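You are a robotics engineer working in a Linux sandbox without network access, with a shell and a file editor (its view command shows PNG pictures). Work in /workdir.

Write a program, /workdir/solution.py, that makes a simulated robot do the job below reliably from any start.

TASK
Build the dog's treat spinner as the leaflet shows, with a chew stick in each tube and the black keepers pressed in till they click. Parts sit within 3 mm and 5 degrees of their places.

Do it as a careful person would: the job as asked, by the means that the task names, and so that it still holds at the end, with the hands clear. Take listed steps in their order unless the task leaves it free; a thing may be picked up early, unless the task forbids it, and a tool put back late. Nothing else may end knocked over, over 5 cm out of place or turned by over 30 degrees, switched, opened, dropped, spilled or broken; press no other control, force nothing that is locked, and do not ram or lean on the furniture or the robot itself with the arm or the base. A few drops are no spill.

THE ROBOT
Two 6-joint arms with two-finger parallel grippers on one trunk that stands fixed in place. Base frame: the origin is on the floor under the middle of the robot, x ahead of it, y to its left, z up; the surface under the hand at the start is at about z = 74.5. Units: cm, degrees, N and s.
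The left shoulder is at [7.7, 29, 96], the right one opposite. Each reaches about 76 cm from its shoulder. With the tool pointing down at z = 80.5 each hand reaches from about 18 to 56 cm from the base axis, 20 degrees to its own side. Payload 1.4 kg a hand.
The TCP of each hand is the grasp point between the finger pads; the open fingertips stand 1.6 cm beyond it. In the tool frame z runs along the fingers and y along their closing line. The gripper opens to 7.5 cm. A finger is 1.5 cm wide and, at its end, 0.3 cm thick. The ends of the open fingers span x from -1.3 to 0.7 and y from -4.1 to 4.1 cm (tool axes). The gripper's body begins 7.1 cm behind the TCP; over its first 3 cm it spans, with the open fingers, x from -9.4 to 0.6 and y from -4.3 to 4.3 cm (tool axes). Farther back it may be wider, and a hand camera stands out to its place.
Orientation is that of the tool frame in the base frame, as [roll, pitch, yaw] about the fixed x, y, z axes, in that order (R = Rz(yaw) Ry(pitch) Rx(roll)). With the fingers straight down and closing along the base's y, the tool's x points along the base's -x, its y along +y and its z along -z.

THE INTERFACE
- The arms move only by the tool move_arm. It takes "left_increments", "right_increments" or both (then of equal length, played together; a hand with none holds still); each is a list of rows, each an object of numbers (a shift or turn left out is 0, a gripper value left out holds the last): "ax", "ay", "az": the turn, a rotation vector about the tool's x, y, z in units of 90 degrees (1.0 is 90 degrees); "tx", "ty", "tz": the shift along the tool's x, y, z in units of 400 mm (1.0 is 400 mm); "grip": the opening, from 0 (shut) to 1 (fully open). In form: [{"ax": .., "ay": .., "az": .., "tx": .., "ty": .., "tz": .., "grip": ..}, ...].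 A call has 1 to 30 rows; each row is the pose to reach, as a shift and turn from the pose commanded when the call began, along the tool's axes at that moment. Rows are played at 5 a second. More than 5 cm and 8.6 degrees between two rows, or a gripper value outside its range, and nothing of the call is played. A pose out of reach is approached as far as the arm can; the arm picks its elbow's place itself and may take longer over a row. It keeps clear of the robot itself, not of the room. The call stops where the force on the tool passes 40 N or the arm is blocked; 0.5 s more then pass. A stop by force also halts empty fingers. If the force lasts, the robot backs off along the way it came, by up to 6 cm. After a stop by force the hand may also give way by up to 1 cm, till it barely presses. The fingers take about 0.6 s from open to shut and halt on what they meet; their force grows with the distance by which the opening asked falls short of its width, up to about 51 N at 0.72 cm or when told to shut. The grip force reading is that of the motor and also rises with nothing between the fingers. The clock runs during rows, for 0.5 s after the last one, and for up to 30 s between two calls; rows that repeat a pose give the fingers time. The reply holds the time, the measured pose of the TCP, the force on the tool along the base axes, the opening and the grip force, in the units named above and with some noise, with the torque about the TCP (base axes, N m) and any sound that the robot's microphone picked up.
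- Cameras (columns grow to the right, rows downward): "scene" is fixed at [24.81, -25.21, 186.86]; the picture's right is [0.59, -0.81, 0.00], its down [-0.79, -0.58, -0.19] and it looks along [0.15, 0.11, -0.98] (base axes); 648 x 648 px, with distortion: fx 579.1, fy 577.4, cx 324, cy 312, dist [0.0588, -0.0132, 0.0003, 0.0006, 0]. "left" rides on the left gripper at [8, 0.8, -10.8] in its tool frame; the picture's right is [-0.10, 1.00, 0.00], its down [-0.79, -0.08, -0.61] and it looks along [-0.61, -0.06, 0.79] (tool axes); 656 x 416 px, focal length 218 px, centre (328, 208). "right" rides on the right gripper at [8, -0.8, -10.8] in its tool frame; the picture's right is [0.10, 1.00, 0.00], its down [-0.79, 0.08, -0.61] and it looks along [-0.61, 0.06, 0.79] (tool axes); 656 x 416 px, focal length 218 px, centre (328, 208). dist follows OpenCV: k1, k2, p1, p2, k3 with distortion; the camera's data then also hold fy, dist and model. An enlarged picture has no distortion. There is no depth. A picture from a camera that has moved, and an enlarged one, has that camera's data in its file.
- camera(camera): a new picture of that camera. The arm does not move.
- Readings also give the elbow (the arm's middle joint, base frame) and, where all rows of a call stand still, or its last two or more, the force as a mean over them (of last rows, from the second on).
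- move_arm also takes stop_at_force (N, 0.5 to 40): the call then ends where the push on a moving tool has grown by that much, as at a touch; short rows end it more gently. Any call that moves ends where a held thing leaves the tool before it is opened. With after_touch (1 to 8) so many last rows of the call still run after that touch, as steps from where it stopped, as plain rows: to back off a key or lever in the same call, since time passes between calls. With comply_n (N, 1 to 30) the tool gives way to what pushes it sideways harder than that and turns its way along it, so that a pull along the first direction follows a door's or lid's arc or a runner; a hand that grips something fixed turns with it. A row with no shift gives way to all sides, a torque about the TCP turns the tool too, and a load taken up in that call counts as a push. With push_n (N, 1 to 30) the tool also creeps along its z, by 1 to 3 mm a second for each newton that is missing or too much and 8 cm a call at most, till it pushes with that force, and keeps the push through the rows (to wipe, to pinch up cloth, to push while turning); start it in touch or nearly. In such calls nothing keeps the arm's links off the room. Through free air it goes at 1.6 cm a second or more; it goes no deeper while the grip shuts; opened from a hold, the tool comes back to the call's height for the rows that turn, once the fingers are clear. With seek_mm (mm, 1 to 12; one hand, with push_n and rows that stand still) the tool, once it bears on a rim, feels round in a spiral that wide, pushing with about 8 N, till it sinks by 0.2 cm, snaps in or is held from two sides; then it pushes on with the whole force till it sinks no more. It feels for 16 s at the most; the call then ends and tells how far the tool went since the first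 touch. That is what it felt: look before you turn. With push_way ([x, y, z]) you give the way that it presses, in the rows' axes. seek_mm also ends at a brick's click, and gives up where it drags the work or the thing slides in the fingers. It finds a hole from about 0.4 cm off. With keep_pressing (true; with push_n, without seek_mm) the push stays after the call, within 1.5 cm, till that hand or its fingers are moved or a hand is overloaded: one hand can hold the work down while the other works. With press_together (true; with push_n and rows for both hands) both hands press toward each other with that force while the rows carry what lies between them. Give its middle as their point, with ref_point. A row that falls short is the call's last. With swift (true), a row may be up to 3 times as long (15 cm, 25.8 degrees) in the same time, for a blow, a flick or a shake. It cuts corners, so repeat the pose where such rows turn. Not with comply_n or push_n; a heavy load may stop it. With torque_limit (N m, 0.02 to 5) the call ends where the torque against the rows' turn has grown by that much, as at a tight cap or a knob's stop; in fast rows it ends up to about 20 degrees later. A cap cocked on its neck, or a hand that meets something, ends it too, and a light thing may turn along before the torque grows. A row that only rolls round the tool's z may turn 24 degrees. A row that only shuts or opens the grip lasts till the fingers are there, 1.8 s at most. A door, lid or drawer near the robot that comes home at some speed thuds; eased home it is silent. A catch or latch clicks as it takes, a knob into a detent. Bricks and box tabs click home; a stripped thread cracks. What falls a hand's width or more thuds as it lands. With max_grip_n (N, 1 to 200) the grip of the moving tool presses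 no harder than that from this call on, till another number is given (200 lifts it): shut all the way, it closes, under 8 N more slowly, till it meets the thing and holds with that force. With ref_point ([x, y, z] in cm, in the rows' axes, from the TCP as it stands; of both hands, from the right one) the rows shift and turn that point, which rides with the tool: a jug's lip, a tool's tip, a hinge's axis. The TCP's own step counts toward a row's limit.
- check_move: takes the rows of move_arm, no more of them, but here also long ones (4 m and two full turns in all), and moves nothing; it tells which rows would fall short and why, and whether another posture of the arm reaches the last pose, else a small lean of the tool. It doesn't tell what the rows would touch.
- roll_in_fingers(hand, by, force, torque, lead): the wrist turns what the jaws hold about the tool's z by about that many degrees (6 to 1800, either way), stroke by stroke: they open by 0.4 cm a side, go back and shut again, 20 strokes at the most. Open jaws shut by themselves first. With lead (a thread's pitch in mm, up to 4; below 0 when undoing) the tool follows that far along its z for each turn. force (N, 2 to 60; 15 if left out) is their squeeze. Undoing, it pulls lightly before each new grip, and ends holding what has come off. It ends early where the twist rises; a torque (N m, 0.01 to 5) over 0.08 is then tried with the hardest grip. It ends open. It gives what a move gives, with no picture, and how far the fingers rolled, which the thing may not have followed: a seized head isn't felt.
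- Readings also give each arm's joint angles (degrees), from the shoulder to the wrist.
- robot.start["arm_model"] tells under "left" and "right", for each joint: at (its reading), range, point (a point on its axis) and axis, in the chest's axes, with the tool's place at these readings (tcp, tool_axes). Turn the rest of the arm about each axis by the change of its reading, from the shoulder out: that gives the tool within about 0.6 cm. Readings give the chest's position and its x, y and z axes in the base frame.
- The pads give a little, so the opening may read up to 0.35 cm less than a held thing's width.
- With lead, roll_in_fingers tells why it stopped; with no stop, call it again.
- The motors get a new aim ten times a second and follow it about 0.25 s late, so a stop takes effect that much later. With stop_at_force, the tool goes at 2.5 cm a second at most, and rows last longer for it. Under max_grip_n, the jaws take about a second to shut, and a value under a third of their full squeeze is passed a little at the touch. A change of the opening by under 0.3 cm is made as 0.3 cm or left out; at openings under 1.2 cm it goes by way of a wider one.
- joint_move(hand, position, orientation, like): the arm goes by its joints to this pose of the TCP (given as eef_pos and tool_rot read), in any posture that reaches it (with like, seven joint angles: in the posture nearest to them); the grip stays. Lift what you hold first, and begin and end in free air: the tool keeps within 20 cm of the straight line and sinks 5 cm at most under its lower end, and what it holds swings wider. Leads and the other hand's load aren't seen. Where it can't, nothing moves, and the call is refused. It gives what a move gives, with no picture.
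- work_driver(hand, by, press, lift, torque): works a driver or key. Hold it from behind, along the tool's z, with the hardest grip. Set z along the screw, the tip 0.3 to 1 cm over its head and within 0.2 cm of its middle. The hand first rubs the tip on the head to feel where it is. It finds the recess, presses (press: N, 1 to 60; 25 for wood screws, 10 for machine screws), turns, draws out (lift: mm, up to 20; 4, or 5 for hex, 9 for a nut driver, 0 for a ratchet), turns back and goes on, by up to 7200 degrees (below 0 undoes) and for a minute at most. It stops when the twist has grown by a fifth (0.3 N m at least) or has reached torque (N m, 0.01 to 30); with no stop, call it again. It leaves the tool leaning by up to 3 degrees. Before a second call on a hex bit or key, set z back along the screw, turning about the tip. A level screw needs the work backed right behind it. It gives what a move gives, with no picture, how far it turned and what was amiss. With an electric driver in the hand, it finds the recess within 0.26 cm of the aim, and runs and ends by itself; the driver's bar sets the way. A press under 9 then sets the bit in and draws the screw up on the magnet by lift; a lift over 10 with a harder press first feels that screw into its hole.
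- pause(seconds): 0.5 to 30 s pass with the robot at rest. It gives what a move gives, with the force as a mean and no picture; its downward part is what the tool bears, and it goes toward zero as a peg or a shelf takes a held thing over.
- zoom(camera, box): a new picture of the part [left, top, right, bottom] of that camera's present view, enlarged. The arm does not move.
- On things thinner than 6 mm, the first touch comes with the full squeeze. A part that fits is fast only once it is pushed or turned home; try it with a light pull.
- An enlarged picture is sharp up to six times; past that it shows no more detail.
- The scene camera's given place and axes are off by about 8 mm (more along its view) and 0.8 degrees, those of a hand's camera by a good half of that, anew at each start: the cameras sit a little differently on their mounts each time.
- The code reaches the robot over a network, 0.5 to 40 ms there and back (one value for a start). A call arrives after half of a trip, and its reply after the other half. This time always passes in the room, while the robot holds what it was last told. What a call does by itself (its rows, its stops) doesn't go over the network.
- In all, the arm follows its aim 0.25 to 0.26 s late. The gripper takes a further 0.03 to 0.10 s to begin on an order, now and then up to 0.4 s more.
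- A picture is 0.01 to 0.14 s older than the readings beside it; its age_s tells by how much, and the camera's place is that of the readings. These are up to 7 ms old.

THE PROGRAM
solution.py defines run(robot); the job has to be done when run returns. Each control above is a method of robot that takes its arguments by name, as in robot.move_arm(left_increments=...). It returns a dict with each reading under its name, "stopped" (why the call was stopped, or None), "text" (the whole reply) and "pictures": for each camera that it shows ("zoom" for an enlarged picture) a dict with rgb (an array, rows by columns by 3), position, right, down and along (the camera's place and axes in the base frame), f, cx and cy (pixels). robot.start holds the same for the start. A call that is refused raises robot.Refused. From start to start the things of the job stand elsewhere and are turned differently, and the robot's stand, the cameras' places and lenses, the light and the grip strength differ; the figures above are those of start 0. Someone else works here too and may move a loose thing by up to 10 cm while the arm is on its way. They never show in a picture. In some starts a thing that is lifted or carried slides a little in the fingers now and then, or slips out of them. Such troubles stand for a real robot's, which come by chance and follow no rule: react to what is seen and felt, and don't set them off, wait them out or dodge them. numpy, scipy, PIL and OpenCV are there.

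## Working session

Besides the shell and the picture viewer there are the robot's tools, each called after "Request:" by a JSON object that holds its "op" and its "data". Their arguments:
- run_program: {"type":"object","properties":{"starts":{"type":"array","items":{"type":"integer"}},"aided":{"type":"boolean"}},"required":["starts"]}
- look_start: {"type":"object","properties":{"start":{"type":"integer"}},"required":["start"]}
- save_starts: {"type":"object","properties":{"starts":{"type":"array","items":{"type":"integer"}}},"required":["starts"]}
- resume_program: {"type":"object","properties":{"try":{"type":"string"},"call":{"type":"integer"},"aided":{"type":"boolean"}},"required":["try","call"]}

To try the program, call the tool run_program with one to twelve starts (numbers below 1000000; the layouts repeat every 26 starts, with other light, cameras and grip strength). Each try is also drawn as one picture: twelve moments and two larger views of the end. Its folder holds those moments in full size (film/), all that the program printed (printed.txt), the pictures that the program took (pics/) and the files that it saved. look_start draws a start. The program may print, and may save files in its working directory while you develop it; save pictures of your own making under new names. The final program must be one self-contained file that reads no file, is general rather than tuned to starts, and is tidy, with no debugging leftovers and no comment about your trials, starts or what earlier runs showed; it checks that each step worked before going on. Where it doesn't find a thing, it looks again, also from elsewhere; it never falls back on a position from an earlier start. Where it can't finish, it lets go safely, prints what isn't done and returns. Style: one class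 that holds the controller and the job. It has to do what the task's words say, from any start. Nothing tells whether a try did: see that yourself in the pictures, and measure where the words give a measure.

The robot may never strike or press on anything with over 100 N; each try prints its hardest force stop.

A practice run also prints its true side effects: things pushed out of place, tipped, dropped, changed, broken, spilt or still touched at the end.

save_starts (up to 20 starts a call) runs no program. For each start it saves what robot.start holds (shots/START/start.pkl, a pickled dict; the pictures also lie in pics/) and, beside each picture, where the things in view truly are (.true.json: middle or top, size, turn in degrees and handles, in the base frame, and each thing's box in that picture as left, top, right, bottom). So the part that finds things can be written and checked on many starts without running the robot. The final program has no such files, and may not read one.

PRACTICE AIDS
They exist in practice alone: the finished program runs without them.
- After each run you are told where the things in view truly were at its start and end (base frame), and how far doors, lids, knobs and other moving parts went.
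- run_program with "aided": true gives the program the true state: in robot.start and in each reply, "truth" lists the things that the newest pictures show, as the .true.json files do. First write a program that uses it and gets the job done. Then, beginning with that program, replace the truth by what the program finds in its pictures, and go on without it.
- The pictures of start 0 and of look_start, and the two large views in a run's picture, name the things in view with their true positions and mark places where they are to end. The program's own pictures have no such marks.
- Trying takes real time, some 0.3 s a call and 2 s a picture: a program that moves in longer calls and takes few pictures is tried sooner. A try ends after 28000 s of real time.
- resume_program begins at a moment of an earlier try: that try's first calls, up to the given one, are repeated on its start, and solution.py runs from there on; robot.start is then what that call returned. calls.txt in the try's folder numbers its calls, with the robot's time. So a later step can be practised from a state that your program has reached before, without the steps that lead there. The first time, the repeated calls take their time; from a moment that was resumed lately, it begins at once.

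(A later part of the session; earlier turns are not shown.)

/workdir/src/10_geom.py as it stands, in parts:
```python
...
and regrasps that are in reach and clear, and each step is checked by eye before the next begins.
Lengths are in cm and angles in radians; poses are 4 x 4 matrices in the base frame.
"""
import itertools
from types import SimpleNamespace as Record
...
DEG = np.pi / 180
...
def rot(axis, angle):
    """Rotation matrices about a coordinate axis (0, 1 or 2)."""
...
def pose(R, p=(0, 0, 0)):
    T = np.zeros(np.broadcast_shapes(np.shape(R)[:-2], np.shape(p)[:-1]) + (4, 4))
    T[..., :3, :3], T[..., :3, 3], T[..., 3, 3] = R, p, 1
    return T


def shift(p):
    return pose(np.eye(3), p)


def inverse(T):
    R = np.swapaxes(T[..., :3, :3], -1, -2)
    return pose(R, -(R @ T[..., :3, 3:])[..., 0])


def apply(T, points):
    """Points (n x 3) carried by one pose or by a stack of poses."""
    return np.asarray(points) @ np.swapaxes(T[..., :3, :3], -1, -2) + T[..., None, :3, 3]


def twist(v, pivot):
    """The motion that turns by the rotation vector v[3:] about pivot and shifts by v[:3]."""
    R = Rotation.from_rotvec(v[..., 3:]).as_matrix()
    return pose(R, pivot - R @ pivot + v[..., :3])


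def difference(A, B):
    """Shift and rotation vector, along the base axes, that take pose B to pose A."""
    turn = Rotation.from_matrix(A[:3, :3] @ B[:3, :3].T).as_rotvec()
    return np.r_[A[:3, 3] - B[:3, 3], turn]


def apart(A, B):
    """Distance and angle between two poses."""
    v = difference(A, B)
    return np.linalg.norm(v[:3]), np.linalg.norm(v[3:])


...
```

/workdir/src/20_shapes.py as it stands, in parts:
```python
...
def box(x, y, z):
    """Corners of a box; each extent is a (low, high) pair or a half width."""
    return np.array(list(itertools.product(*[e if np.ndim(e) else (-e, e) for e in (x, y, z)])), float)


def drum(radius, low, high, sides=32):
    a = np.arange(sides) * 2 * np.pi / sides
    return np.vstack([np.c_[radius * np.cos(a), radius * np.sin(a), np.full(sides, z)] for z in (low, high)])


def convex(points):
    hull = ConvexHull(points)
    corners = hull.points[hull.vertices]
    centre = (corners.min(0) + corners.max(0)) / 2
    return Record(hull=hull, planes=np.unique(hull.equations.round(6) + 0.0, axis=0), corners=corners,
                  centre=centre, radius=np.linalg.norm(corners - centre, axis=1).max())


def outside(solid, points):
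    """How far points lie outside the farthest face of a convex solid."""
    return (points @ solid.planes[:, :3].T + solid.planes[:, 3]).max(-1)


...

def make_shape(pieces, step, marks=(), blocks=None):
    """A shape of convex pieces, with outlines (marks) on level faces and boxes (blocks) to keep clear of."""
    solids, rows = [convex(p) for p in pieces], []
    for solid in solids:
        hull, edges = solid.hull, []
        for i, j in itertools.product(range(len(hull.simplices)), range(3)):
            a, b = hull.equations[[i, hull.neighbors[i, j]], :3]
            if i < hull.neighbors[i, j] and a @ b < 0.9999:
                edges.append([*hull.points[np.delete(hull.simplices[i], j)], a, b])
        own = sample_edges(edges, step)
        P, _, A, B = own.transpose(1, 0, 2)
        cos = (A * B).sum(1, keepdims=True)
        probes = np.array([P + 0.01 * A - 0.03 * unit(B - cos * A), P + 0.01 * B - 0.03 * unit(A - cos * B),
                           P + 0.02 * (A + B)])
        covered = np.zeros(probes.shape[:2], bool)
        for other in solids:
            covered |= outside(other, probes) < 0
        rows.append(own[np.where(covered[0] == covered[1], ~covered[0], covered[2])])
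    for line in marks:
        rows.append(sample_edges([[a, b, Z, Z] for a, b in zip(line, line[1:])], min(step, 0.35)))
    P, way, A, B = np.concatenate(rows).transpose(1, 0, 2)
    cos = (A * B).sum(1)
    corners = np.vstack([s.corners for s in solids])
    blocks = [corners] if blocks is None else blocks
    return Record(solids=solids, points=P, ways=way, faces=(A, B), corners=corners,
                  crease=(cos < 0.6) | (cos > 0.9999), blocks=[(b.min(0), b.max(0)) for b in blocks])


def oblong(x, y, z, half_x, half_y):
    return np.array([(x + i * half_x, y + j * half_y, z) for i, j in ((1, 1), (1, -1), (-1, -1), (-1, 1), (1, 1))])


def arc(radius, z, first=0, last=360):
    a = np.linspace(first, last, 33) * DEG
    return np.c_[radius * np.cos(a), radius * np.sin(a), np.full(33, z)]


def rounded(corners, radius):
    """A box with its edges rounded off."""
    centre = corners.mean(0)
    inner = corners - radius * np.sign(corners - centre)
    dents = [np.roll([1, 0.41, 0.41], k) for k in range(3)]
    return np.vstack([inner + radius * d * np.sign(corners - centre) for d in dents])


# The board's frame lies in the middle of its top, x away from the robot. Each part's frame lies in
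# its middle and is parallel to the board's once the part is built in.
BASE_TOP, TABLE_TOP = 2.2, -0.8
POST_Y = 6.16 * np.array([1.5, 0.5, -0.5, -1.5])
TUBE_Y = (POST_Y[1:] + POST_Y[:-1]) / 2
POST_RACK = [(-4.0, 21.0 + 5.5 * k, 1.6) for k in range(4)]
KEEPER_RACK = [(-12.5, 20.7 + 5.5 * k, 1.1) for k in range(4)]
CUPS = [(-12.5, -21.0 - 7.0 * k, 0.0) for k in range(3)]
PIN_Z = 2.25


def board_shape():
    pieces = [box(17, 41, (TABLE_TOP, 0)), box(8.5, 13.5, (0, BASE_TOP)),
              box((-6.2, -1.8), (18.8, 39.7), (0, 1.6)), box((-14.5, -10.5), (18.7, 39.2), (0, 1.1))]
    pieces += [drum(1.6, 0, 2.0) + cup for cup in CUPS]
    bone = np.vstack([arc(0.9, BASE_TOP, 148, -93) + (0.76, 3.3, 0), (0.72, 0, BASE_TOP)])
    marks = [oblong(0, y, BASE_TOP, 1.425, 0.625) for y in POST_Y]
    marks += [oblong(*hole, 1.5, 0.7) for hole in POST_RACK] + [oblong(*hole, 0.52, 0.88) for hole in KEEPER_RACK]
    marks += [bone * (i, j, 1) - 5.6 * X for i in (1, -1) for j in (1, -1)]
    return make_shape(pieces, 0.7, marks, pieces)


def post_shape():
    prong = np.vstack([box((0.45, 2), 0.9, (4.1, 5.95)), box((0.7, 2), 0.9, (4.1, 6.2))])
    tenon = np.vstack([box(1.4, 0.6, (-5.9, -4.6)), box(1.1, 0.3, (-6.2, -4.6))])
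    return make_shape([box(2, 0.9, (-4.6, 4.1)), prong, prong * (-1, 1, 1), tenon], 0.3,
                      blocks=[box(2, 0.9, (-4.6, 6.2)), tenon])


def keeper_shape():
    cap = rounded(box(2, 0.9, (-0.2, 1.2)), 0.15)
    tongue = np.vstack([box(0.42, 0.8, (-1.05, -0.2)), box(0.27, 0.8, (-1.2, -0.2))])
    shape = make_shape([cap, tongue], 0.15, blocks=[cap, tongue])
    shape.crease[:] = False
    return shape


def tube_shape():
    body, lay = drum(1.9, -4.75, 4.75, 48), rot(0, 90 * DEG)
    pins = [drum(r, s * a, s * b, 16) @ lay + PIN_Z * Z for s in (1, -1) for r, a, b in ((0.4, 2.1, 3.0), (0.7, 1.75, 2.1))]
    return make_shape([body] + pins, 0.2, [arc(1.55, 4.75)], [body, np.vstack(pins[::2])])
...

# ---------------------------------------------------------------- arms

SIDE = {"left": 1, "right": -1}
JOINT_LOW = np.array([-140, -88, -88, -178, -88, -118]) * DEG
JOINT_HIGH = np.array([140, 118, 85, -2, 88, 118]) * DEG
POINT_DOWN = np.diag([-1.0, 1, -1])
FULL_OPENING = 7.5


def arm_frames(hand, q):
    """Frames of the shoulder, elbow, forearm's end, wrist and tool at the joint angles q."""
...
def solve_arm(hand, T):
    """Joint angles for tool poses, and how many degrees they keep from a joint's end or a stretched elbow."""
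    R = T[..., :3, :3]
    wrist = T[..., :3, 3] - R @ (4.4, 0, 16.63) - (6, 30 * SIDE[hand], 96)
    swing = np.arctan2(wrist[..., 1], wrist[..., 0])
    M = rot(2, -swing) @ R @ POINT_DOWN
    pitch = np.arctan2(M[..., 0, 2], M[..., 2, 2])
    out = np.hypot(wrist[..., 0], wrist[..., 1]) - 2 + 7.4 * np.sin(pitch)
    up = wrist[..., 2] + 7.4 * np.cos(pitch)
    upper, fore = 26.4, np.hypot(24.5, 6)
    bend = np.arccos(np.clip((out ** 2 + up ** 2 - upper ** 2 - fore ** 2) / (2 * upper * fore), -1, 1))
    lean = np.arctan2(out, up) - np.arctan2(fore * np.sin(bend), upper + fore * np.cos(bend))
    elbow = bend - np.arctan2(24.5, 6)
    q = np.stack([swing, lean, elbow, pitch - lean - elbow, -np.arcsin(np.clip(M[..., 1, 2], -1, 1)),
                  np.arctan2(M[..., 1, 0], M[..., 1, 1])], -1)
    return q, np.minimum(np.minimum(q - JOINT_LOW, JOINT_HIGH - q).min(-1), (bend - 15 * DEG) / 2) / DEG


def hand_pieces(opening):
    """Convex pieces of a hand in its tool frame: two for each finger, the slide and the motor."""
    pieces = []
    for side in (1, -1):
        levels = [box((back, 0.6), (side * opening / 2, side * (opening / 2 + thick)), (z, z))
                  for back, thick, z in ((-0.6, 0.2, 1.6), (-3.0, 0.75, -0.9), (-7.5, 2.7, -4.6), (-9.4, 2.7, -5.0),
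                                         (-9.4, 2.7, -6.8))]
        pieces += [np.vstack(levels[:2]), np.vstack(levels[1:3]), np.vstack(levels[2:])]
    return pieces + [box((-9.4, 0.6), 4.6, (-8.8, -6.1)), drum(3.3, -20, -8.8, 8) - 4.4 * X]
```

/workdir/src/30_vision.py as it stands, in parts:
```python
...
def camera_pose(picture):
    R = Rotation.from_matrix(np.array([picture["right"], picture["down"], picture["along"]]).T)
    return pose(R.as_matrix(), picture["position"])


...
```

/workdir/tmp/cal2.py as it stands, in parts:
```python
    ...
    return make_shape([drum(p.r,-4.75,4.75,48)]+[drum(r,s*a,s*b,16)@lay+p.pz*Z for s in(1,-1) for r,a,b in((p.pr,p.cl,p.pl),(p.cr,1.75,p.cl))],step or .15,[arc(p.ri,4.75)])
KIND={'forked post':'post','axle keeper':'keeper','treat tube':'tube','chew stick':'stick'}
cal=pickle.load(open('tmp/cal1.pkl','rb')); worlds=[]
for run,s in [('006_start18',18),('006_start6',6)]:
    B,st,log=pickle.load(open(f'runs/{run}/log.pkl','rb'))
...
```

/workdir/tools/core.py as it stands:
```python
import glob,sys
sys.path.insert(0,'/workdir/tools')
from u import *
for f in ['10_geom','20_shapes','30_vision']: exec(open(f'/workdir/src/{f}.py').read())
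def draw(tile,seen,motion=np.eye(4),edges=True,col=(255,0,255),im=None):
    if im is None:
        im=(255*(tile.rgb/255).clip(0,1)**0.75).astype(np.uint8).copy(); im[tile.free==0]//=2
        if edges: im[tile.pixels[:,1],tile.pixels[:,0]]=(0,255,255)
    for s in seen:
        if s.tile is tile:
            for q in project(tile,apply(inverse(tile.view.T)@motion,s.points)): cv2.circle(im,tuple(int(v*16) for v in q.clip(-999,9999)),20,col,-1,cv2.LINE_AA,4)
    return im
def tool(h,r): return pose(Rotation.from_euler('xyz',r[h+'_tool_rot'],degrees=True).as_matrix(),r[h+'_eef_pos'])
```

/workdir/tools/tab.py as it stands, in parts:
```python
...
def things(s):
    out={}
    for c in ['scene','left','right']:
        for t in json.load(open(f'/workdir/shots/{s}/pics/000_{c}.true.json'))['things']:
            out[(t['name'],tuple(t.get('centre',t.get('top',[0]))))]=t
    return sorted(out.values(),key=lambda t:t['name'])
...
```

```bash
cd /workdir; python3 - <<'E'
s=open('src/20_shapes.py').read()
a=s.index("# The board's frame"); b=s.index("# ---------------------------------------------------------------- arms")
s=s[:a]+'''# The board's frame lies in the middle of its top, x away from the robot. Each part's frame lies in
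# its middle and is parallel to the board's once the part is built in.
BASE_TOP, TABLE_TOP = 2.2, -0.8
POST_Y = 6.2 * np.array([1.5, 0.5, -0.5, -1.5])
TUBE_Y = (POST_Y[1:] + POST_Y[:-1]) / 2
POST_RACK = [(-4.0, 20.75 + 5.5 * k, 1.6) for k in range(4)]
KEEPER_RACK = [(-12.5, 20.75 + 5.5 * k, 1.1) for k in range(4)]
CUPS = [(-12.5, -21.0 - 7.0 * k, 0.0) for k in range(3)]
HALF_TURN = pose(rot(2, np.pi))


def board_shape():
    pieces = [box(17, 41, (TABLE_TOP, 0)), box(8.5, 13.5, (0, BASE_TOP)),
              box((-6.2, -1.8), (18.5, 39.5), (0, 1.6)), box((-14.5, -10.5), (18.5, 39.5), (0, 1.1))]
    pieces += [drum(1.65, 0, 2.0) + cup for cup in CUPS]
    bone = np.vstack([arc(0.93, BASE_TOP, 143, -90) + (0.76, 3.33, 0), (0.75, 0, BASE_TOP)])
    marks = [oblong(0, y, BASE_TOP, 1.41, 0.61) for y in POST_Y]
    marks += [oblong(*hole, 1.47, 0.67) for hole in POST_RACK] + [oblong(*hole, 0.49, 0.87) for hole in KEEPER_RACK]
    marks += [bone * (i, j, 1) - 5.69 * X for i in (1, -1) for j in (1, -1)]
    return make_shape(pieces, 0.7, marks, pieces[:4] + [drum(1.7, 0, 2.0, 8) + cup for cup in CUPS])


def post_shape():
    prong = np.vstack([box((0.44, 2), 0.89, (4.2, 5.98)), box((0.66, 2), 0.89, (4.2, 6.2))])
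    tenon = np.vstack([box(1.4, 0.61, (-6.0, -4.6)), box(1.2, 0.45, (-6.2, -4.6))])
    return make_shape([box(2, 0.89, (-4.6, 4.2)), prong, prong * (-1, 1, 1), tenon], 0.25,
                      blocks=[box(2, 0.9, (-4.6, 6.2)), box(1.4, 0.6, (-6.2, -4.6))])


def keeper_shape():
    cap = box(1.98, 0.87, (-0.18, 1.2))
    tongue = np.vstack([box(0.4, 0.78, (-1.05, -0.18)), box(0.25, 0.78, (-1.2, -0.18))])
    shape = make_shape([rounded(cap, 0.15), tongue], 0.15, blocks=[cap, box(0.4, 0.8, (-1.2, -0.2))])
    shape.crease[:] = False
    return shape


def tube_shape():
    lay, axle = rot(0, 90 * DEG), 2.1 * Z
    pins = [drum(radius, side * start, side * end, 16) @ lay + axle
            for side in (1, -1) for radius, start, end in ((0.41, 2.02, 3.0), (0.72, 1.75, 2.02))]
    return make_shape([drum(1.9, -4.75, 4.75, 48)] + pins, 0.2, [arc(1.54, 4.75)],
                      [drum(1.92, -4.75, 4.75, 20), box(0.4, 3.0, 0.4) + axle])


SHAPES = {"board": board_shape(), "post": post_shape(), "keeper": keeper_shape(), "tube": tube_shape(),
          "stick": make_shape([drum(0.95, -4.8, 4.8)], 0.3, blocks=[drum(1.0, -4.8, 4.8, 12)])}


'''+s[b:]
s=s.replace('''    blocks = [corners] if blocks is None else blocks
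    return Record(solids=solids, points=P, ways=way, faces=(A, B), corners=corners,
                  crease=(cos < 0.6) | (cos > 0.9999), blocks=[(b.min(0), b.max(0)) for b in blocks])
''','''    return Record(solids=solids, points=P, ways=way, faces=(A, B), crease=(cos < 0.6) | (cos > 0.9999),
                  corners=corners, blocks=blocks, skin=thinned(np.vstack([corners, P]), 0.7))
''').replace("blocks=None","blocks=()").replace("and boxes (blocks) to keep clear of","and plain blocks to keep clear of")
s=s.replace('''def make_shape(''','''def thinned(points, step):
    return points[np.unique(np.floor(points / step), axis=0, return_index=True)[1]]


def make_shape(''')
a=s.index("def hand_pieces")
s=s[:a]+'''def hand_pieces(opening):
    """Convex pieces of a hand in its tool frame: fingertips, the rest of the fingers, slide and motor."""
    levels = [box((back, 0.6), (opening / 2 + inner, opening / 2 + outer), (z, z)) for back, inner, outer, z in
              ((-0.6, 0.02, 0.28, 1.46), (-3.0, 0.16, 0.72, -0.9), (-7.3, 0.3, 2.7, -4.6), (-9.4, 0.3, 2.7, -5.0),
               (-9.4, 0.3, 2.7, -6.8))]
    fingers = [np.vstack(levels[a:b]) * (1, side, 1) for a, b in ((0, 2), (1, 3), (2, 5)) for side in (1, -1)]
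    return fingers + [box((-9.4, 0.6), 4.6, (-8.8, -6.1)), drum(3.3, -20, -8.8, 8) - 4.4 * X]


@functools.lru_cache(None)
def hand_balls(width, gap):
    """Balls (x, y, z, radius) that cover a hand, margin included, as it shuts on width from gap a side."""
    def line(a, b, count):
        return np.linspace(a, b, count)

    inner, outer = width / 2 - 0.05, width / 2 + gap
    half = []
    for y in ((inner, inner, inner + 0.4), (outer + 0.2, outer + 0.65, outer + 2.6)):
        half += [line((0.5, y[0], 1.5, 0.2), (-0.55, y[0], 1.5, 0.2), 3),
                 line((0.5, y[0], 1.5, 0.2), (0.5, y[1], -0.9, 0.25), 5)[1:],
                 line((-0.55, y[0], 1.5, 0.2), (-2.9, y[1], -0.9, 0.25), 6)[1:],
                 line((0.5, y[1], -0.9, 0.25), (0.5, y[2], -4.6, 0.5), 5)[1:],
                 line((-2.9, y[1], -0.9, 0.25), (-6.8, y[2], -4.4, 0.5), 6)[1:],
                 line((-8.1, y[2], -4.8, 0.5), (-9.3, y[2], -5.1, 0.5), 2)]
    side = max(outer + 2.2, 4.0)
    half += [line((0.1, side, -6.8, 1.0), (-8.9, side, -6.8, 1.0), 6),
             line((0.1, 0.8, -6.8, 1.0), (0.1, side, -6.8, 1.0), 4)[:3],
             line((-8.9, 0.8, -6.8, 1.0), (-8.9, side, -6.8, 1.0), 4)[:3],
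             line((-1.8, 1.5, -8.0, 2.3), (-7.0, 1.5, -8.0, 2.3), 3)]
    middle = [line((-4.4, 0, -10.5, 4.0), (-4.4, 0, -16.6, 4.6), 3), [(-8.2, 0, -9.8, 2.3), (8.6, 0, -12.0, 2.4)],
              line((0.5, 0, -12.2, 1.4), (6, 0, -12.2, 1.6), 4)]
    half = np.vstack(half)
    return np.float32(np.vstack([half, half * (1, -1, 1, 1)] + middle))


def arm_balls(hand, q):
    """Centres and radii of balls that cover the forearm and the wrist."""
    _, elbow, end, wrist, _ = arm_frames(hand, q)
    centres = [apply(elbow, [(8, 0, 6), (14, 0, 6), (20, 0, 6)]), apply(end, [(0, 0, 0), (5.5, 0, -2), (5.5, 0, -7.4)])]
    return np.concatenate(centres, -2), np.array([5, 5, 5, 5, 4.5, 4.8])


'''
open('src/20_shapes.py','w').write(s)
s=open('src/10_geom.py').read().replace("import itertools","import functools\nimport itertools").replace("poses are 4 x 4 matrices in the base frame","poses are 4 x 4 matrices, in the board's frame unless noted")
open('src/10_geom.py','w').write(s)
E
cat > src/25_grasps.py <<'E'
# ---------------------------------------------------------------- grasps and places

FINGER_GAP = 0.3
PAD_POINT = np.array([0, 0, 1.0])


def grasp_lines(kind):
    """Closing directions of a part, each with the width and the points that the pads may aim at."""
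    if kind == "post":
        return [(X, 4.0, list(itertools.product([0], (-0.4, 0, 0.4), (-3.8, -2, 0, 1.5, 3, 4.2, 5.4)))),
                (Y, 1.8, list(itertools.product((-1, 0, 1), [0], (-2, 0, 1.5, 3))))]
    if kind == "keeper":
        return [(X, 4.0, list(itertools.product([0], (-0.5, -0.25, 0, 0.25, 0.5), (0.2, 0.5, 0.8, 1.0)))),
                (Y, 1.8, list(itertools.product((-1.6, -1.2, -0.6, 0, 0.6, 1.2, 1.6), [0], (0.2, 0.6, 0.9, 1.15)))),
                (Z, 1.4, list(itertools.product((-1.5, 1.5), (-0.2, 0.2), [0.5])))]
    if kind == "tube":
        return [(rot(2, a) @ X, 3.8, [(0, 0, z) for z in (-2, 0, 2, 3, 4)]) for a in np.arange(0, 180, 15) * DEG]
    return [(rot(2, a) @ X, 2.0, [(0, 0, z) for z in (0, 2, 3.6, 4.2)]) for a in np.arange(0, 180, 15) * DEG]


@functools.lru_cache(None)
def grasps(kind):
    """All ways to hold a part: tool poses in its frame, widths, and costs that grow as the pads get less of it."""
    shape = SHAPES[kind]
    solids = [convex(block) for block in shape.blocks]
    pad = np.array([(x, 0, z) for x in np.arange(-1.3, 0.6, 0.2) for z in np.arange(-0.7, 1.6, 0.2) if x - z > -2.2])
    poses, widths, costs = [], [], []
    for line, width, aims in grasp_lines(kind):
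        across = Z if line[2] == 0 else X
        frames = np.array([np.c_[np.cross(y, across), y, across] for y in (line, -line)])
        turns = np.arange(0, 360, 5 if kind == "keeper" else 10) * DEG
        R = (frames[:, None] @ rot(1, turns)).reshape(-1, 1, 3, 3)
        T = pose(R, np.array(aims) - R @ PAD_POINT).reshape(-1, 4, 4)
        share = (outside(solids[0], apply(T, pad)) < 0).mean(1)
        if kind in ("tube", "stick"):
            touch = apply(T, pad)
            share = 2 * ((np.hypot(touch[..., 0], touch[..., 1]) < 0.3) & (np.abs(touch[..., 2]) < 4.7)).mean(1)
        fits = share > 0.13
        skin = apply(inverse(T), shape.skin)
        for k, piece in enumerate(hand_pieces(width) + [box((-1.5, 10), 2, (-13.5, -10.5))]):
            near = outside(convex(piece), skin) < (0.6 if k < 6 else 1.0)
            fits &= ~(near & ((np.abs(skin[..., 1]) > width / 2 + 0.05) | (k >= 6))).any(1)
        lever = np.linalg.norm(apply(T, [PAD_POINT])[:, 0], axis=1)
        poses.append(T[fits])
        widths.append(np.full(fits.sum(), width))
        costs.append((3 * np.exp(-share / 0.15) + 0.04 * lever)[fits])
    return Record(T=np.concatenate(poses), width=np.concatenate(widths), cost=np.concatenate(costs))


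def place(T, cost=0.0, entry=0.0, proud=0.0, way=(0, 0, 3.0), seat=False):
    """Somewhere to put a part. It comes from T + way, is guided from entry above T, and is let go proud above T."""
    return Record(T=T, cost=cost, entry=entry, proud=proud, way=np.array(way), seat=seat, part=None)


def seats(kind):
    """Where the parts of a kind belong, from left to right."""
    rows, z, entry, proud, way = {"post": (POST_Y, 6.8, 1.6, 0, (0, 0, 3.5)),
                                  "tube": (TUBE_Y, 9.3, 2.0, 0, (-5, 0, 2.7)),
                                  "keeper": (POST_Y, 13.2, 1.0, 0.3, (0, 0, 3.0)),
                                  "stick": (TUBE_Y, 10.2, 8.7, 0.4, (0, 0, 10.2))}[kind]
    return [place(shift((0, y, z)), 0, entry, proud, way, True) for y in rows]


def column(points):
    """An obstacle: the points and everything under them, since the hands come from above."""
    solid = convex(np.vstack([points, points * (1, 1, 0) - 30 * Z]))
    solid.low, solid.high, solid.planes = solid.corners.min(0), solid.corners.max(0), np.float32(solid.planes)
    return solid


def clearance(centres, radii, obstacles, horizon=1.0):
    """For each set of balls (n x balls x 3), its least room to each obstacle (n x obstacles), up to horizon."""
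    room = np.full((len(centres), len(obstacles)), horizon)
    if len(centres):
        radii = np.broadcast_to(radii, centres.shape[1:2])
        low, high = centres.min(0) - radii[:, None] - horizon, centres.max(0) + radii[:, None] + horizon
        for k, solid in enumerate(obstacles):
            near = ((low < solid.high) & (high > solid.low)).all(1)
            if near.any():
                room[:, k] = (outside(solid, centres[:, near]) - radii[near]).min(1).clip(max=horizon)
    return room


E
cat > src/40_robot.py <<'E'
# ---------------------------------------------------------------- the job

class SpinnerBuilder:
    """Drives the two arms and their cameras through the whole assembly."""

    GRIP_FORCE = {"post": 200, "keeper": 200, "tube": 30, "stick": 20}
    TRAVEL_HEIGHT = 17.0

    def __init__(self, robot):
        self.robot = robot
        self.rng = np.random.default_rng(0)
        self.board = Record(kind="board", shape=SHAPES["board"], T=np.eye(4))
        self.parts = []
        self.seats = {kind: seats(kind) for kind in ("post", "tube", "keeper", "stick")}
        self.arms = [Record(name=name, first=4 + 18 * k, held=None, hold=None) for k, name in enumerate(SIDE)]
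        self.read(robot.start)
        for arm in self.arms:
            arm.mount = inverse(arm.reading) @ camera_pose(robot.start["pictures"][arm.name])
            arm.command = arm.last_look = arm.reading
        self.scene_pose = None
        # A Kalman filter holds the robot's stand (x, y, z, yaw) and, for each arm, the errors of its
        # joint readings, the error of its camera's mount and its present play.
        self.play = np.r_[[0.1] * 3, [0.25 * DEG] * 3]
        per_arm = np.r_[np.array([1, 1, 2, 1.5, 1.8, 2.2]) * DEG, [0.4] * 3, [0.5 * DEG] * 3, self.play]
        self.state = np.zeros(40)
        self.cov = np.diag(np.r_[1.5, 1.5, 0.5, 1.5 * DEG, per_arm, per_arm] ** 2)

    # ------------------------------------------------------------ where the arms are

    def read(self, reply):
        self.reply = reply
        for arm in self.arms:
            R = Rotation.from_euler("xyz", reply[arm.name + "_tool_rot"], degrees=True).as_matrix()
            arm.reading = pose(R, reply[arm.name + "_eef_pos"])
            arm.opening = reply[arm.name + "_gripper_width"]
            arm.force = np.array(reply[arm.name + "_force"])
            arm.q = solve_arm(arm.name, arm.reading)[0]

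    def stand(self, state=None):
        """Pose of the robot's base frame."""
        state = self.state if state is None else state
        return inverse(pose(rot(2, state[3]), state[:3]))

    def tool(self, arm, q=None, state=None):
        """True pose of the tool when the joints read q."""
        state = self.state if state is None else state
        errors, _, play = state[arm.first:arm.first + 18].reshape(3, 6)
        T = arm_frames(arm.name, (arm.q if q is None else q) + errors)[-1]
        return self.stand(state) @ T @ twist(play, -8 * Z)

    def mount(self, arm, state=None):
        state = self.state if state is None else state
        return twist(state[arm.first + 6:arm.first + 12], arm.mount[:3, 3]) @ arm.mount

    def camera(self, arm, state=None):
        return self.tool(arm, state=state) @ self.mount(arm, state)

    def joints_for(self, arm, T):
        """Joint readings that put the tool truly at T, and their margin in degrees."""
        errors, _, play = self.state[arm.first:arm.first + 18].reshape(3, 6)
        q, margin = solve_arm(arm.name, inverse(self.stand()) @ T @ inverse(twist(play, -8 * Z)))
        return q - errors, np.minimum(margin, joint_margin(q - errors))

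    def learn(self, model, measured, cov):
        """Filter update from a measured pose that model(state) predicts."""
        expected = model(self.state)
        H = self.sensitivity(model)
        gain = self.cov @ H.T @ np.linalg.inv(H @ self.cov @ H.T + cov)
        self.state = self.state + gain @ difference(measured, expected)
        self.cov = self.cov - gain @ H @ self.cov
        self.cov = (self.cov + self.cov.T) / 2

    def sensitivity(self, model):
        here = model(self.state)
        return np.array([difference(model(self.state + step), here) for step in 1e-4 * np.eye(len(self.state))]).T / 1e-4

    # ------------------------------------------------------------ moving

    def drive(self, arm, joints, opening=None, in_touch=False, **options):
        """Play a list of joint readings as rows. Returns whether all of them ran."""
        poses = arm_frames(arm.name, np.array(joints))[-1]
        if not in_touch:
            arm.command = arm.reading
        for first in range(0, len(poses), 30):
            chunk, rows = poses[first:first + 30], []
            for D in inverse(arm.command) @ chunk:
                values = np.r_[Rotation.from_matrix(D[:3, :3]).as_rotvec() / (90 * DEG), D[:3, 3] / 40]
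                rows.append(dict(zip(("ax", "ay", "az", "tx", "ty", "tz"), values.tolist())))
            if opening is not None:
                rows[0]["grip"] = float(np.clip(opening / FULL_OPENING, 0, 1))
            self.read(self.robot.move_arm(**{arm.name + "_increments": rows}, **options))
            arm.command = arm.reading if self.reply["stopped"] else chunk[-1]
            if arm.held:
                arm.held.T = self.tool(arm) @ arm.hold
            if self.reply["stopped"]:
                return False
        return True

    def grip(self, arm, opening, **options):
        rows = [{"grip": float(np.clip(opening / FULL_OPENING, 0, 1))}] * 2
        self.read(self.robot.move_arm(**{arm.name + "_increments": rows}, **options))

    def slide(self, arm, T, step=1.5, in_touch=False, **options):
        """Move the tool to T in a straight line, step cm a row."""
        start = self.tool(arm, solve_arm(arm.name, arm.command)[0] if in_touch else None)
        v = difference(T, start)
        count = int(max(np.linalg.norm(v[:3]) / step, np.linalg.norm(v[3:]) / (4 * DEG))) + 1
        shares = np.r_[np.arange(1, count + 1) / count, 1]
        joints = self.joints_for(arm, twist(shares[:, None] * v, start[:3, 3]) @ start)[0]
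        return self.drive(arm, joints, in_touch=in_touch, **options)

    def settle(self, arm, T, within=0.05):
        """Make up for what the joints' friction leaves of a move."""
        for _ in range(3):
            distance, angle = apart(T, self.tool(arm))
            if distance < within and angle < within * 8 * DEG:
                break
            self.slide(arm, T)

    def rows_between(self, arm, corners, step=3.5):
        """Joint readings along straight lines in joint space, spaced as rows may be."""
        rows = []
        for a, b in zip(corners, corners[1:]):
            T = arm_frames(arm.name, np.linspace(a, b, 13))[-1]
            moves = np.linalg.norm(np.diff(T[:, :3, 3], axis=0), axis=1)
            turns = np.linalg.norm(np.diff(T[:, :3, :3], axis=0), axis=(1, 2)) / np.sqrt(2) / DEG
            rows += list(np.linspace(a, b, int(12 * np.maximum(moves, turns / 2.1).max() / step) + 2)[1:])
        return np.array(rows)

    def room_along(self, arm, joints, obstacles, opening, horizon):
        """Least room of the arm, the hand and what it holds at each of the joint readings."""
        T = self.tool(arm, joints)
        balls = hand_balls(round(opening, 1), 0)
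        if arm.held:
            skin = apply(arm.hold, arm.held.shape.skin)
            balls = np.vstack([balls, np.c_[skin, np.full(len(skin), 0.1)]])
        links, radii = arm_balls(arm.name, joints)
        centres = np.concatenate([apply(T, balls[:, :3]), apply(self.stand(), links)], 1)
        return clearance(centres, np.r_[balls[:, 3], radii], obstacles, horizon).min(1)

    def route(self, arm, goal, opening):
        """A short, roomy way through joint space to the goal, or None."""
        obstacles, start, wanted = self.obstacles(arm.held), arm.q, 2.5
        at_ends = self.room_along(arm, np.array([start, goal]), obstacles, opening, wanted)
        ends = self.tool(arm, np.array([start, goal]))

        def raised(q, T):
            options = [[]]
            for height in (4, 8, 12, 17):
                above, margin = self.joints_for(arm, shift(height * Z) @ T)
                options += [[above]] * int(margin > 1) + [[q - height * DEG * np.array([0, 1.6, 0, 0, 0, 0])]]
            return options + [[q - np.array([0, 15, 25, 0, 0, 0]) * DEG], [q - np.array([0, 40, 0, 0, 0, 0]) * DEG]]

        ways = [np.clip([start, *a, *b, goal], np.minimum(JOINT_LOW, start), np.maximum(JOINT_HIGH, start))
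                for a in raised(start, ends[0]) for b in raised(goal, ends[1])]
        ways.sort(key=lambda way: np.linalg.norm(np.diff(way, axis=0) * (4, 4, 3, 2, 2, 1), axis=1).sum())
        best, least = None, -1.8
        for way in ways:
            joints = self.rows_between(arm, way, 1.2)
            gone = np.linalg.norm(self.tool(arm, joints)[:, None, :3, 3] - ends[:, :3, 3], axis=2)
            needed = (at_ends - 0.4 + 0.15 * gone).min(1).clip(max=wanted)
            room = self.room_along(arm, joints, obstacles, opening, wanted)
            spare = (room - needed).min()
            if spare > least and (room > np.minimum(needed, 0.3)).all():
                best, least = way, spare
                if spare > -0.01:
                    break
        return None if best is None else self.rows_between(arm, best)

    def travel(self, arm, goal, opening=None):
        """Go through free air to the joint readings goal, with the other arm out of the way."""
        if goal is not REST[arm.name]:
            self.rest(self.other(arm))
        rows = self.route(arm, goal, max(arm.opening, opening or 0))
        return rows is not None and self.drive(arm, [*rows, goal], opening)

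    def other(self, arm):
        return self.arms[arm is self.arms[0]]

    def rest(self, arm):
        if np.abs(arm.q - REST[arm.name]).max() > 5 * DEG:
            self.travel(arm, REST[arm.name])

E
python3 - <<'E'
s=open('/workdir/src/20_shapes.py').read()
s=s.replace('''    return q, np.minimum(np.minimum(q - JOINT_LOW, JOINT_HIGH - q).min(-1), (bend - 15 * DEG) / 2) / DEG
''','''    return q, joint_margin(q)


def joint_margin(q):
    """How many degrees the joints keep from their ends and from a stretched elbow."""
    bend = q[..., 2] + np.arctan2(24.5, 6)
    return np.minimum(np.minimum(q - JOINT_LOW, JOINT_HIGH - q).min(-1), (bend - 15 * DEG) / 2) / DEG
''').replace('''Joint angles for tool poses, and how many degrees they keep from a joint's end or a stretched elbow.''',"Joint angles, with their margin, for tool poses in the robot's base frame.")
s=s.replace("FULL_OPENING = 7.5\n","FULL_OPENING = 7.5\nREST = {hand: np.array([42 * side, -28, 8, -75, 0, 0]) * DEG for hand, side in SIDE.items()}\n")
open('/workdir/src/20_shapes.py','w').write(s)
E
cat > src/70_plan.py <<'E'
    # ------------------------------------------------------------ planning

    def obstacles(self, ignored=None):
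        """Table, board, leaflet, the robot's own plate, the room beyond the table's ends, and the parts."""
        blocks = [box(200, 200, (-2, TABLE_TOP)), *self.board.shape.blocks,
                  np.vstack([box((17.5, 45), 30, (-1, 0)), box((31, 45), 30, (29, 30))]),
                  apply(self.stand(), box((-10, 16.5), 43, (85, 89.5))), box((-90, 0), (64, 120), (0, 15))]
        for part in self.parts:
            if part is not ignored:
                blocks += [apply(part.T, block) for block in part.shape.blocks]
        return [column(block) for block in blocks]

    def hand_costs(self, arm, T, width, ways, obstacles, gap=FINGER_GAP, least_margin=3.0, least_room=0.0):
        """How awkward tool poses are (inf: impossible), judged by reach, also ways off them, and by room."""
        cost = np.full(len(T), np.inf)
        k = np.flatnonzero(apply(T, [(8.6, 0, -12), (-9.4, 0, -5), (-4.4, 0, -16.6)])[..., 2].min(1) > TABLE_TOP)
        k = k[T[k, 2, 2] < 0.1]
        q, margin = self.joints_for(arm, T[k])
        for way in ways:
            keep = margin > least_margin
            k, q = k[keep], q[keep]
            margin = np.minimum(margin[keep], self.joints_for(arm, shift(way) @ T[k])[1] + 1.5)
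        keep = margin > least_margin
        k, q, margin = k[keep], q[keep], margin[keep]
        for w in np.unique(width[k]):
            same = width[k] == w
            balls = hand_balls(round(float(w), 1), gap)
            links, radii = arm_balls(arm.name, q[same])
            room = np.minimum(clearance(apply(np.float32(T[k[same]]), balls[:, :3]), balls[:, 3], obstacles),
                              clearance(apply(self.stand(), links), radii, obstacles))
            tight = 0.7 * (np.exp(-room.clip(-1) / 0.25) - np.exp(-4)).sum(1)
            cost[k[same]] = np.where(room.min(1) > least_room, tight + 3 * np.exp(-margin[same] / 4), np.inf)
        return cost

    def place_costs(self, spot, holds, obstacles, arms=None, **limits):
        """Cost of having a part at a place, for each arm (rows) and each way to hold it (columns)."""
        T = shift(spot.proud * Z) @ spot.T @ holds.T
        ways = [spot.way] + [spot.way * Z] * bool(spot.way[0])
        level = np.abs(T[:, 2, 1]) < 0.6
        cost = np.full((len(arms or self.arms), len(T)), np.inf)
        for row, arm in zip(cost, arms or self.arms):
            row[level] = self.hand_costs(arm, T[level], holds.width[level], ways, obstacles, **limits)
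        return cost + spot.cost

    def stations(self, part, obstacles):
        """Free places where a part can wait for another grasp: the racks' holes and level ground."""
        reach = {"post": 4.5, "keeper": 2.2, "tube": 2.4, "stick": 4.0}[part.kind]
        grid = np.array([(x, y, z) for z, half_x, half_y in ((0, 15.5, 39), (BASE_TOP, 6.5, 11.5))
                         for x in np.arange(-half_x + 1, min(half_x, 10), 1.0) for y in np.arange(-half_y, half_y, 1.0)])
        room = clearance(grid[:, None] + 0.3 * Z, 0, [o for o in obstacles if o.high[2] > BASE_TOP + 0.1], 9.0).min(1)
        low = grid[:, 2] == 0
        room[low] = clearance(grid[low, None], 0, obstacles[2:], 9.0).min(1)
        if part.kind != "post":
            room[~low] = np.minimum(room[~low], np.abs(grid[~low, 0]) - 1.4)
        from_robot = apply(inverse(self.stand()), grid)
        merit = np.minimum(room, reach + 3) - 0.1 * np.abs(from_robot[:, 0] - 40) - 0.02 * np.abs(from_robot[:, 1])
        merit[room < 2.6] = -np.inf
        rests = {"post": [(rot(0, 90 * DEG), 0.9, 0)], "keeper": [(rot(0, 90 * DEG), 0.9, 0)],
                 "tube": [(np.eye(3), 4.75, 0), (rot(1, 90 * DEG), 1.9, 1)], "stick": [(rot(1, 90 * DEG), 1.0, 3)]}
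        found = []
        for _ in range(10):
            k = np.argmax(merit)
            if merit[k] == -np.inf:
                break
            merit[np.linalg.norm((grid - grid[k]) * (1, 1, 3), axis=1) < 9] = -np.inf
            for R, height, cost in rests[part.kind]:
                yaws = np.arange(0, 180, 45) if R[2, 2] > 0.5 else np.arange(0, 360, 30 if R[2, 1] > 0.5 else 45)
                T = pose(rot(2, yaws * DEG) @ R, grid[k] + height * Z)
                around = [o for o in obstacles if o.high[2] > grid[k, 2] + 0.1]
                free = clearance(apply(T, part.shape.skin * 1.0) * (1, 1, 0), 0, around).min(1) > 0.6
                found += [place(one, cost, proud=0.08) for one in T[free]]
        holes, height, depth = {"post": (POST_RACK, 4.6, 1.6), "keeper": (KEEPER_RACK, 0.2, 1.0),
                                "tube": ([], 0, 0), "stick": (CUPS, 4.8, 2.0)}[part.kind]
        others = obstacles[len(self.board.shape.blocks) + 1:]
        for hole in holes:
            T = shift(hole + height * Z)
            if clearance(apply(T[None], part.shape.skin), 0, others).min() > 0.4:
                found.append(place(T, 1.0, depth, 0.3, (0, 0, depth + 1.8)))
        return found

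    def plan(self, part, seat, thorough=True):
        """The cheapest chain of grasps that brings a part to its seat.

        Returns the first arm and grasp, the chain's cost, and all places with what it costs to go on from them.
        """
        obstacles, holds, step = self.obstacles(part), grasps(part.kind), 4.0
        here = self.place_costs(place(part.T, way=(0, 0, 3.5)), holds, obstacles) + holds.cost + step
        for arm, T in part.failed:
            alike = np.abs(part.T @ holds.T - T)[:, :3] * (3, 3, 3, 1)
            here[int(arm is self.arms[1])] += 4 * np.exp(-alike.max((1, 2)))
        if not np.isfinite(here).any():
            return None
        mirror = cKDTree(holds.T.reshape(-1, 16)).query((HALF_TURN @ holds.T).reshape(-1, 16))[1]

        def costs(spot):
            cost = self.place_costs(spot, holds, obstacles)
            return np.float32(self.either_way(part.kind, cost, mirror))

        places, onward = [seat], costs(seat)
        values = np.zeros(1)
        if thorough and (here + onward).min() > 2 * step + 1:
            waits = self.stations(part, obstacles)
            table, direct = np.array([costs(spot) for spot in waits]).reshape(len(waits), *onward.shape), onward
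            own = np.array([spot.cost for spot in waits])
            for _ in range(3):
                values = (table + onward + holds.cost).min((1, 2), initial=np.inf) + step - own
                onward = np.minimum(direct, (table + values[:, None, None]).min(0, initial=np.inf))
            places, values = places + waits, np.r_[0, values]
        total = here + onward
        row, k = np.unravel_index(np.argmin(total), total.shape)
        if not np.isfinite(total[row, k]):
            return None
        return Record(part=part, seat=seat, arm=self.arms[row], grasp=holds.T[k], width=holds.width[k],
                      cost=total[row, k], places=places, values=values)

    @staticmethod
    def either_way(kind, cost, mirror):
        """Costs of a place when the part may arrive in any of the turns that look alike."""
        if kind == "stick":
            lines = len(grasp_lines(kind))
            return np.tile(np.minimum(cost, cost[:, mirror]).reshape(len(cost), lines, -1).min(1), lines)
        return np.minimum(cost, cost[:, mirror])

    def choose_place(self, arm, plan):
        """The best of the plan's places for the part as it now sits in the hand, and its pose there."""
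        part, obstacles = arm.held, self.obstacles(arm.held)
        turns = pose(rot(2, np.arange(0, 360, 7.5 if part.kind == "stick" else 180) * DEG))
        holds = Record(T=turns @ inverse(arm.hold), width=np.full(len(turns), plan.width))
        best, least = None, np.inf
        for k in np.argsort(plan.values):
            if plan.values[k] >= least:
                break
            spot = plan.places[k]
            cost = self.place_costs(spot, holds, obstacles, [arm], least_margin=1.0, least_room=-0.25)[0]
            if cost.min() + plan.values[k] < least:
                best, least = (spot, spot.T @ turns[np.argmin(cost)]), cost.min() + plan.values[k]
        return best

E
cat > tools/build.py <<'E'
import glob,sys
def source(extra=()):
    return ''.join(open(f).read() for f in sorted(glob.glob('/workdir/src/[0-9]*.py'))+[f'/workdir/src/{e}.py' for e in extra])
if __name__=='__main__':
    s=source(sys.argv[1:]); compile(s,'solution.py','exec'); open('/workdir/solution.py','w').write(s); print(len(s.splitlines()),'lines')
E
python3 - <<'E'
s=open('/workdir/tools/core.py').read()
s=s.replace("for f in ['10_geom','20_shapes','30_vision']: exec(open(f'/workdir/src/{f}.py').read())","import build\nopen('/workdir/tmp/sol.py','w').write(build.source()); sys.path.insert(0,'/workdir/tmp')\nfrom sol import *")
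s="import os\nos.environ['OPENBLAS_NUM_THREADS']='1'\n"+s+'''
KIND={'forked post':'post','axle keeper':'keeper','treat tube':'tube','chew stick':'stick'}
'''
open('/workdir/tools/core.py','w').write(s)
E
python3 - <<'E'
import sys; sys.path.insert(0,'tools')
from core import *
c2=pickle.load(open('tmp/cal2.pkl','rb'))
for s,(W,V) in zip([18,6],c2):
    for t,(k,T) in zip([t for t in things(s) if t['name'] in KIND],W[1:]):
        if k!='stick': print(k,t['yaw'],t['tilt'],T[:3,3]-t['centre'],'az',[(int(np.degrees(np.arctan2(T[1,i],T[0,i]))),round(T[2,i],2).item()) for i in range(3)],t['foot_top_z'])
E
```

```text
keeper -23.0 90 [0.02 0.05 0.01] az [(-111, 0.01), (141, 1.0), (158, -0.02)] [75.3, 77.1]
keeper -178.0 110 [-0.04  0.05 -0.08] az [(-88, -0.0), (-177, 0.94), (-178, -0.35)] [74.5, 77.0]
keeper -90.0 0 [-0.01  0.06 -0.04] az [(-179, -0.0), (-89, 0.01), (103, 1.0)] [75.4, 77.8]
keeper -79.0 90 [-0.01 -0.02  0.  ] az [(-99, 0.01), (135, 1.0), (170, -0.01)] [75.3, 77.1]
post 167.0 0 [ 0.01  0.06 -0.01] az [(76, -0.0), (166, -0.0), (126, 1.0)] [75.3, 87.7]
post -68.0 90 [0.03 0.05 0.  ] az [(16, 0.02), (178, 1.0), (-73, 0.01)] [75.3, 77.1]
post 12.0 90 [-0.    0.01  0.01] az [(104, -0.0), (169, 1.0), (14, 0.01)] [75.3, 77.1]
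post -35.0 90 [-0.    0.04 -0.12] az [(-36, -0.16), (-72, 0.98), (-127, -0.11)] [75.3, 79.4]
tube 176.0 90 [ 0.4  -0.88 -0.81] az [(-4, -0.04), (-50, 1.0), (-94, -0.04)] [73.2, 79.6]
tube 118.0 0 [-0.02 -0.    0.03] az [(-151, -0.0), (-61, 0.0), (160, 1.0)] [75.3, 84.8]
tube 132.0 0 [ 0.02 -0.02  0.07] az [(-138, -0.0), (-48, 0.01), (158, 1.0)] [75.3, 84.8]
keeper 105.0 90 [ 0.07  0.09 -0.04] az [(12, 0.0), (-79, 1.0), (-77, -0.0)] [75.3, 77.1]
keeper -5.0 90 [-0.01  0.09 -0.  ] az [(-95, 0.0), (154, 1.0), (174, -0.01)] [75.3, 77.1]
keeper -154.0 90 [-0.03 -0.03 -0.01] az [(117, -0.0), (179, 1.0), (27, 0.0)] [75.3, 77.1]
keeper 73.0 90 [-0.    0.03  0.01] az [(-19, -0.0), (59, 1.0), (-109, 0.01)] [75.3, 77.1]
post 0.0 93 [ 0.07  0.35 -1.3 ] az [(-169, -0.28), (162, 0.95), (98, -0.14)] [74.3, 77.5]
post 0.0 106 [ 0.    0.03 -0.02] az [(-110, -0.1), (179, 0.95), (157, -0.28)] [74.1, 79.7]
post -31.0 90 [ 0.03  0.06 -0.01] az [(55, 0.0), (161, 1.0), (-34, 0.01)] [75.3, 77.1]
post -87.0 90 [-0.    0.01 -0.  ] az [(-4, 0.01), (174, 1.0), (-94, 0.0)] [75.3, 77.1]
tube 175.0 90 [ 0.06 -0.2  -0.06] az [(-148, 1.0), (176, -0.03), (-93, -0.02)] [74.4, 78.4]
tube -133.0 0 [-0.01  0.    0.02] az [(136, -0.0), (-133, -0.0), (175, 1.0)] [75.3, 84.8]
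tube -69.0 0 [ 0.02 -0.03  0.07] az [(-158, -0.0), (-68, 0.0), (159, 1.0)] [75.3, 84.8]
```

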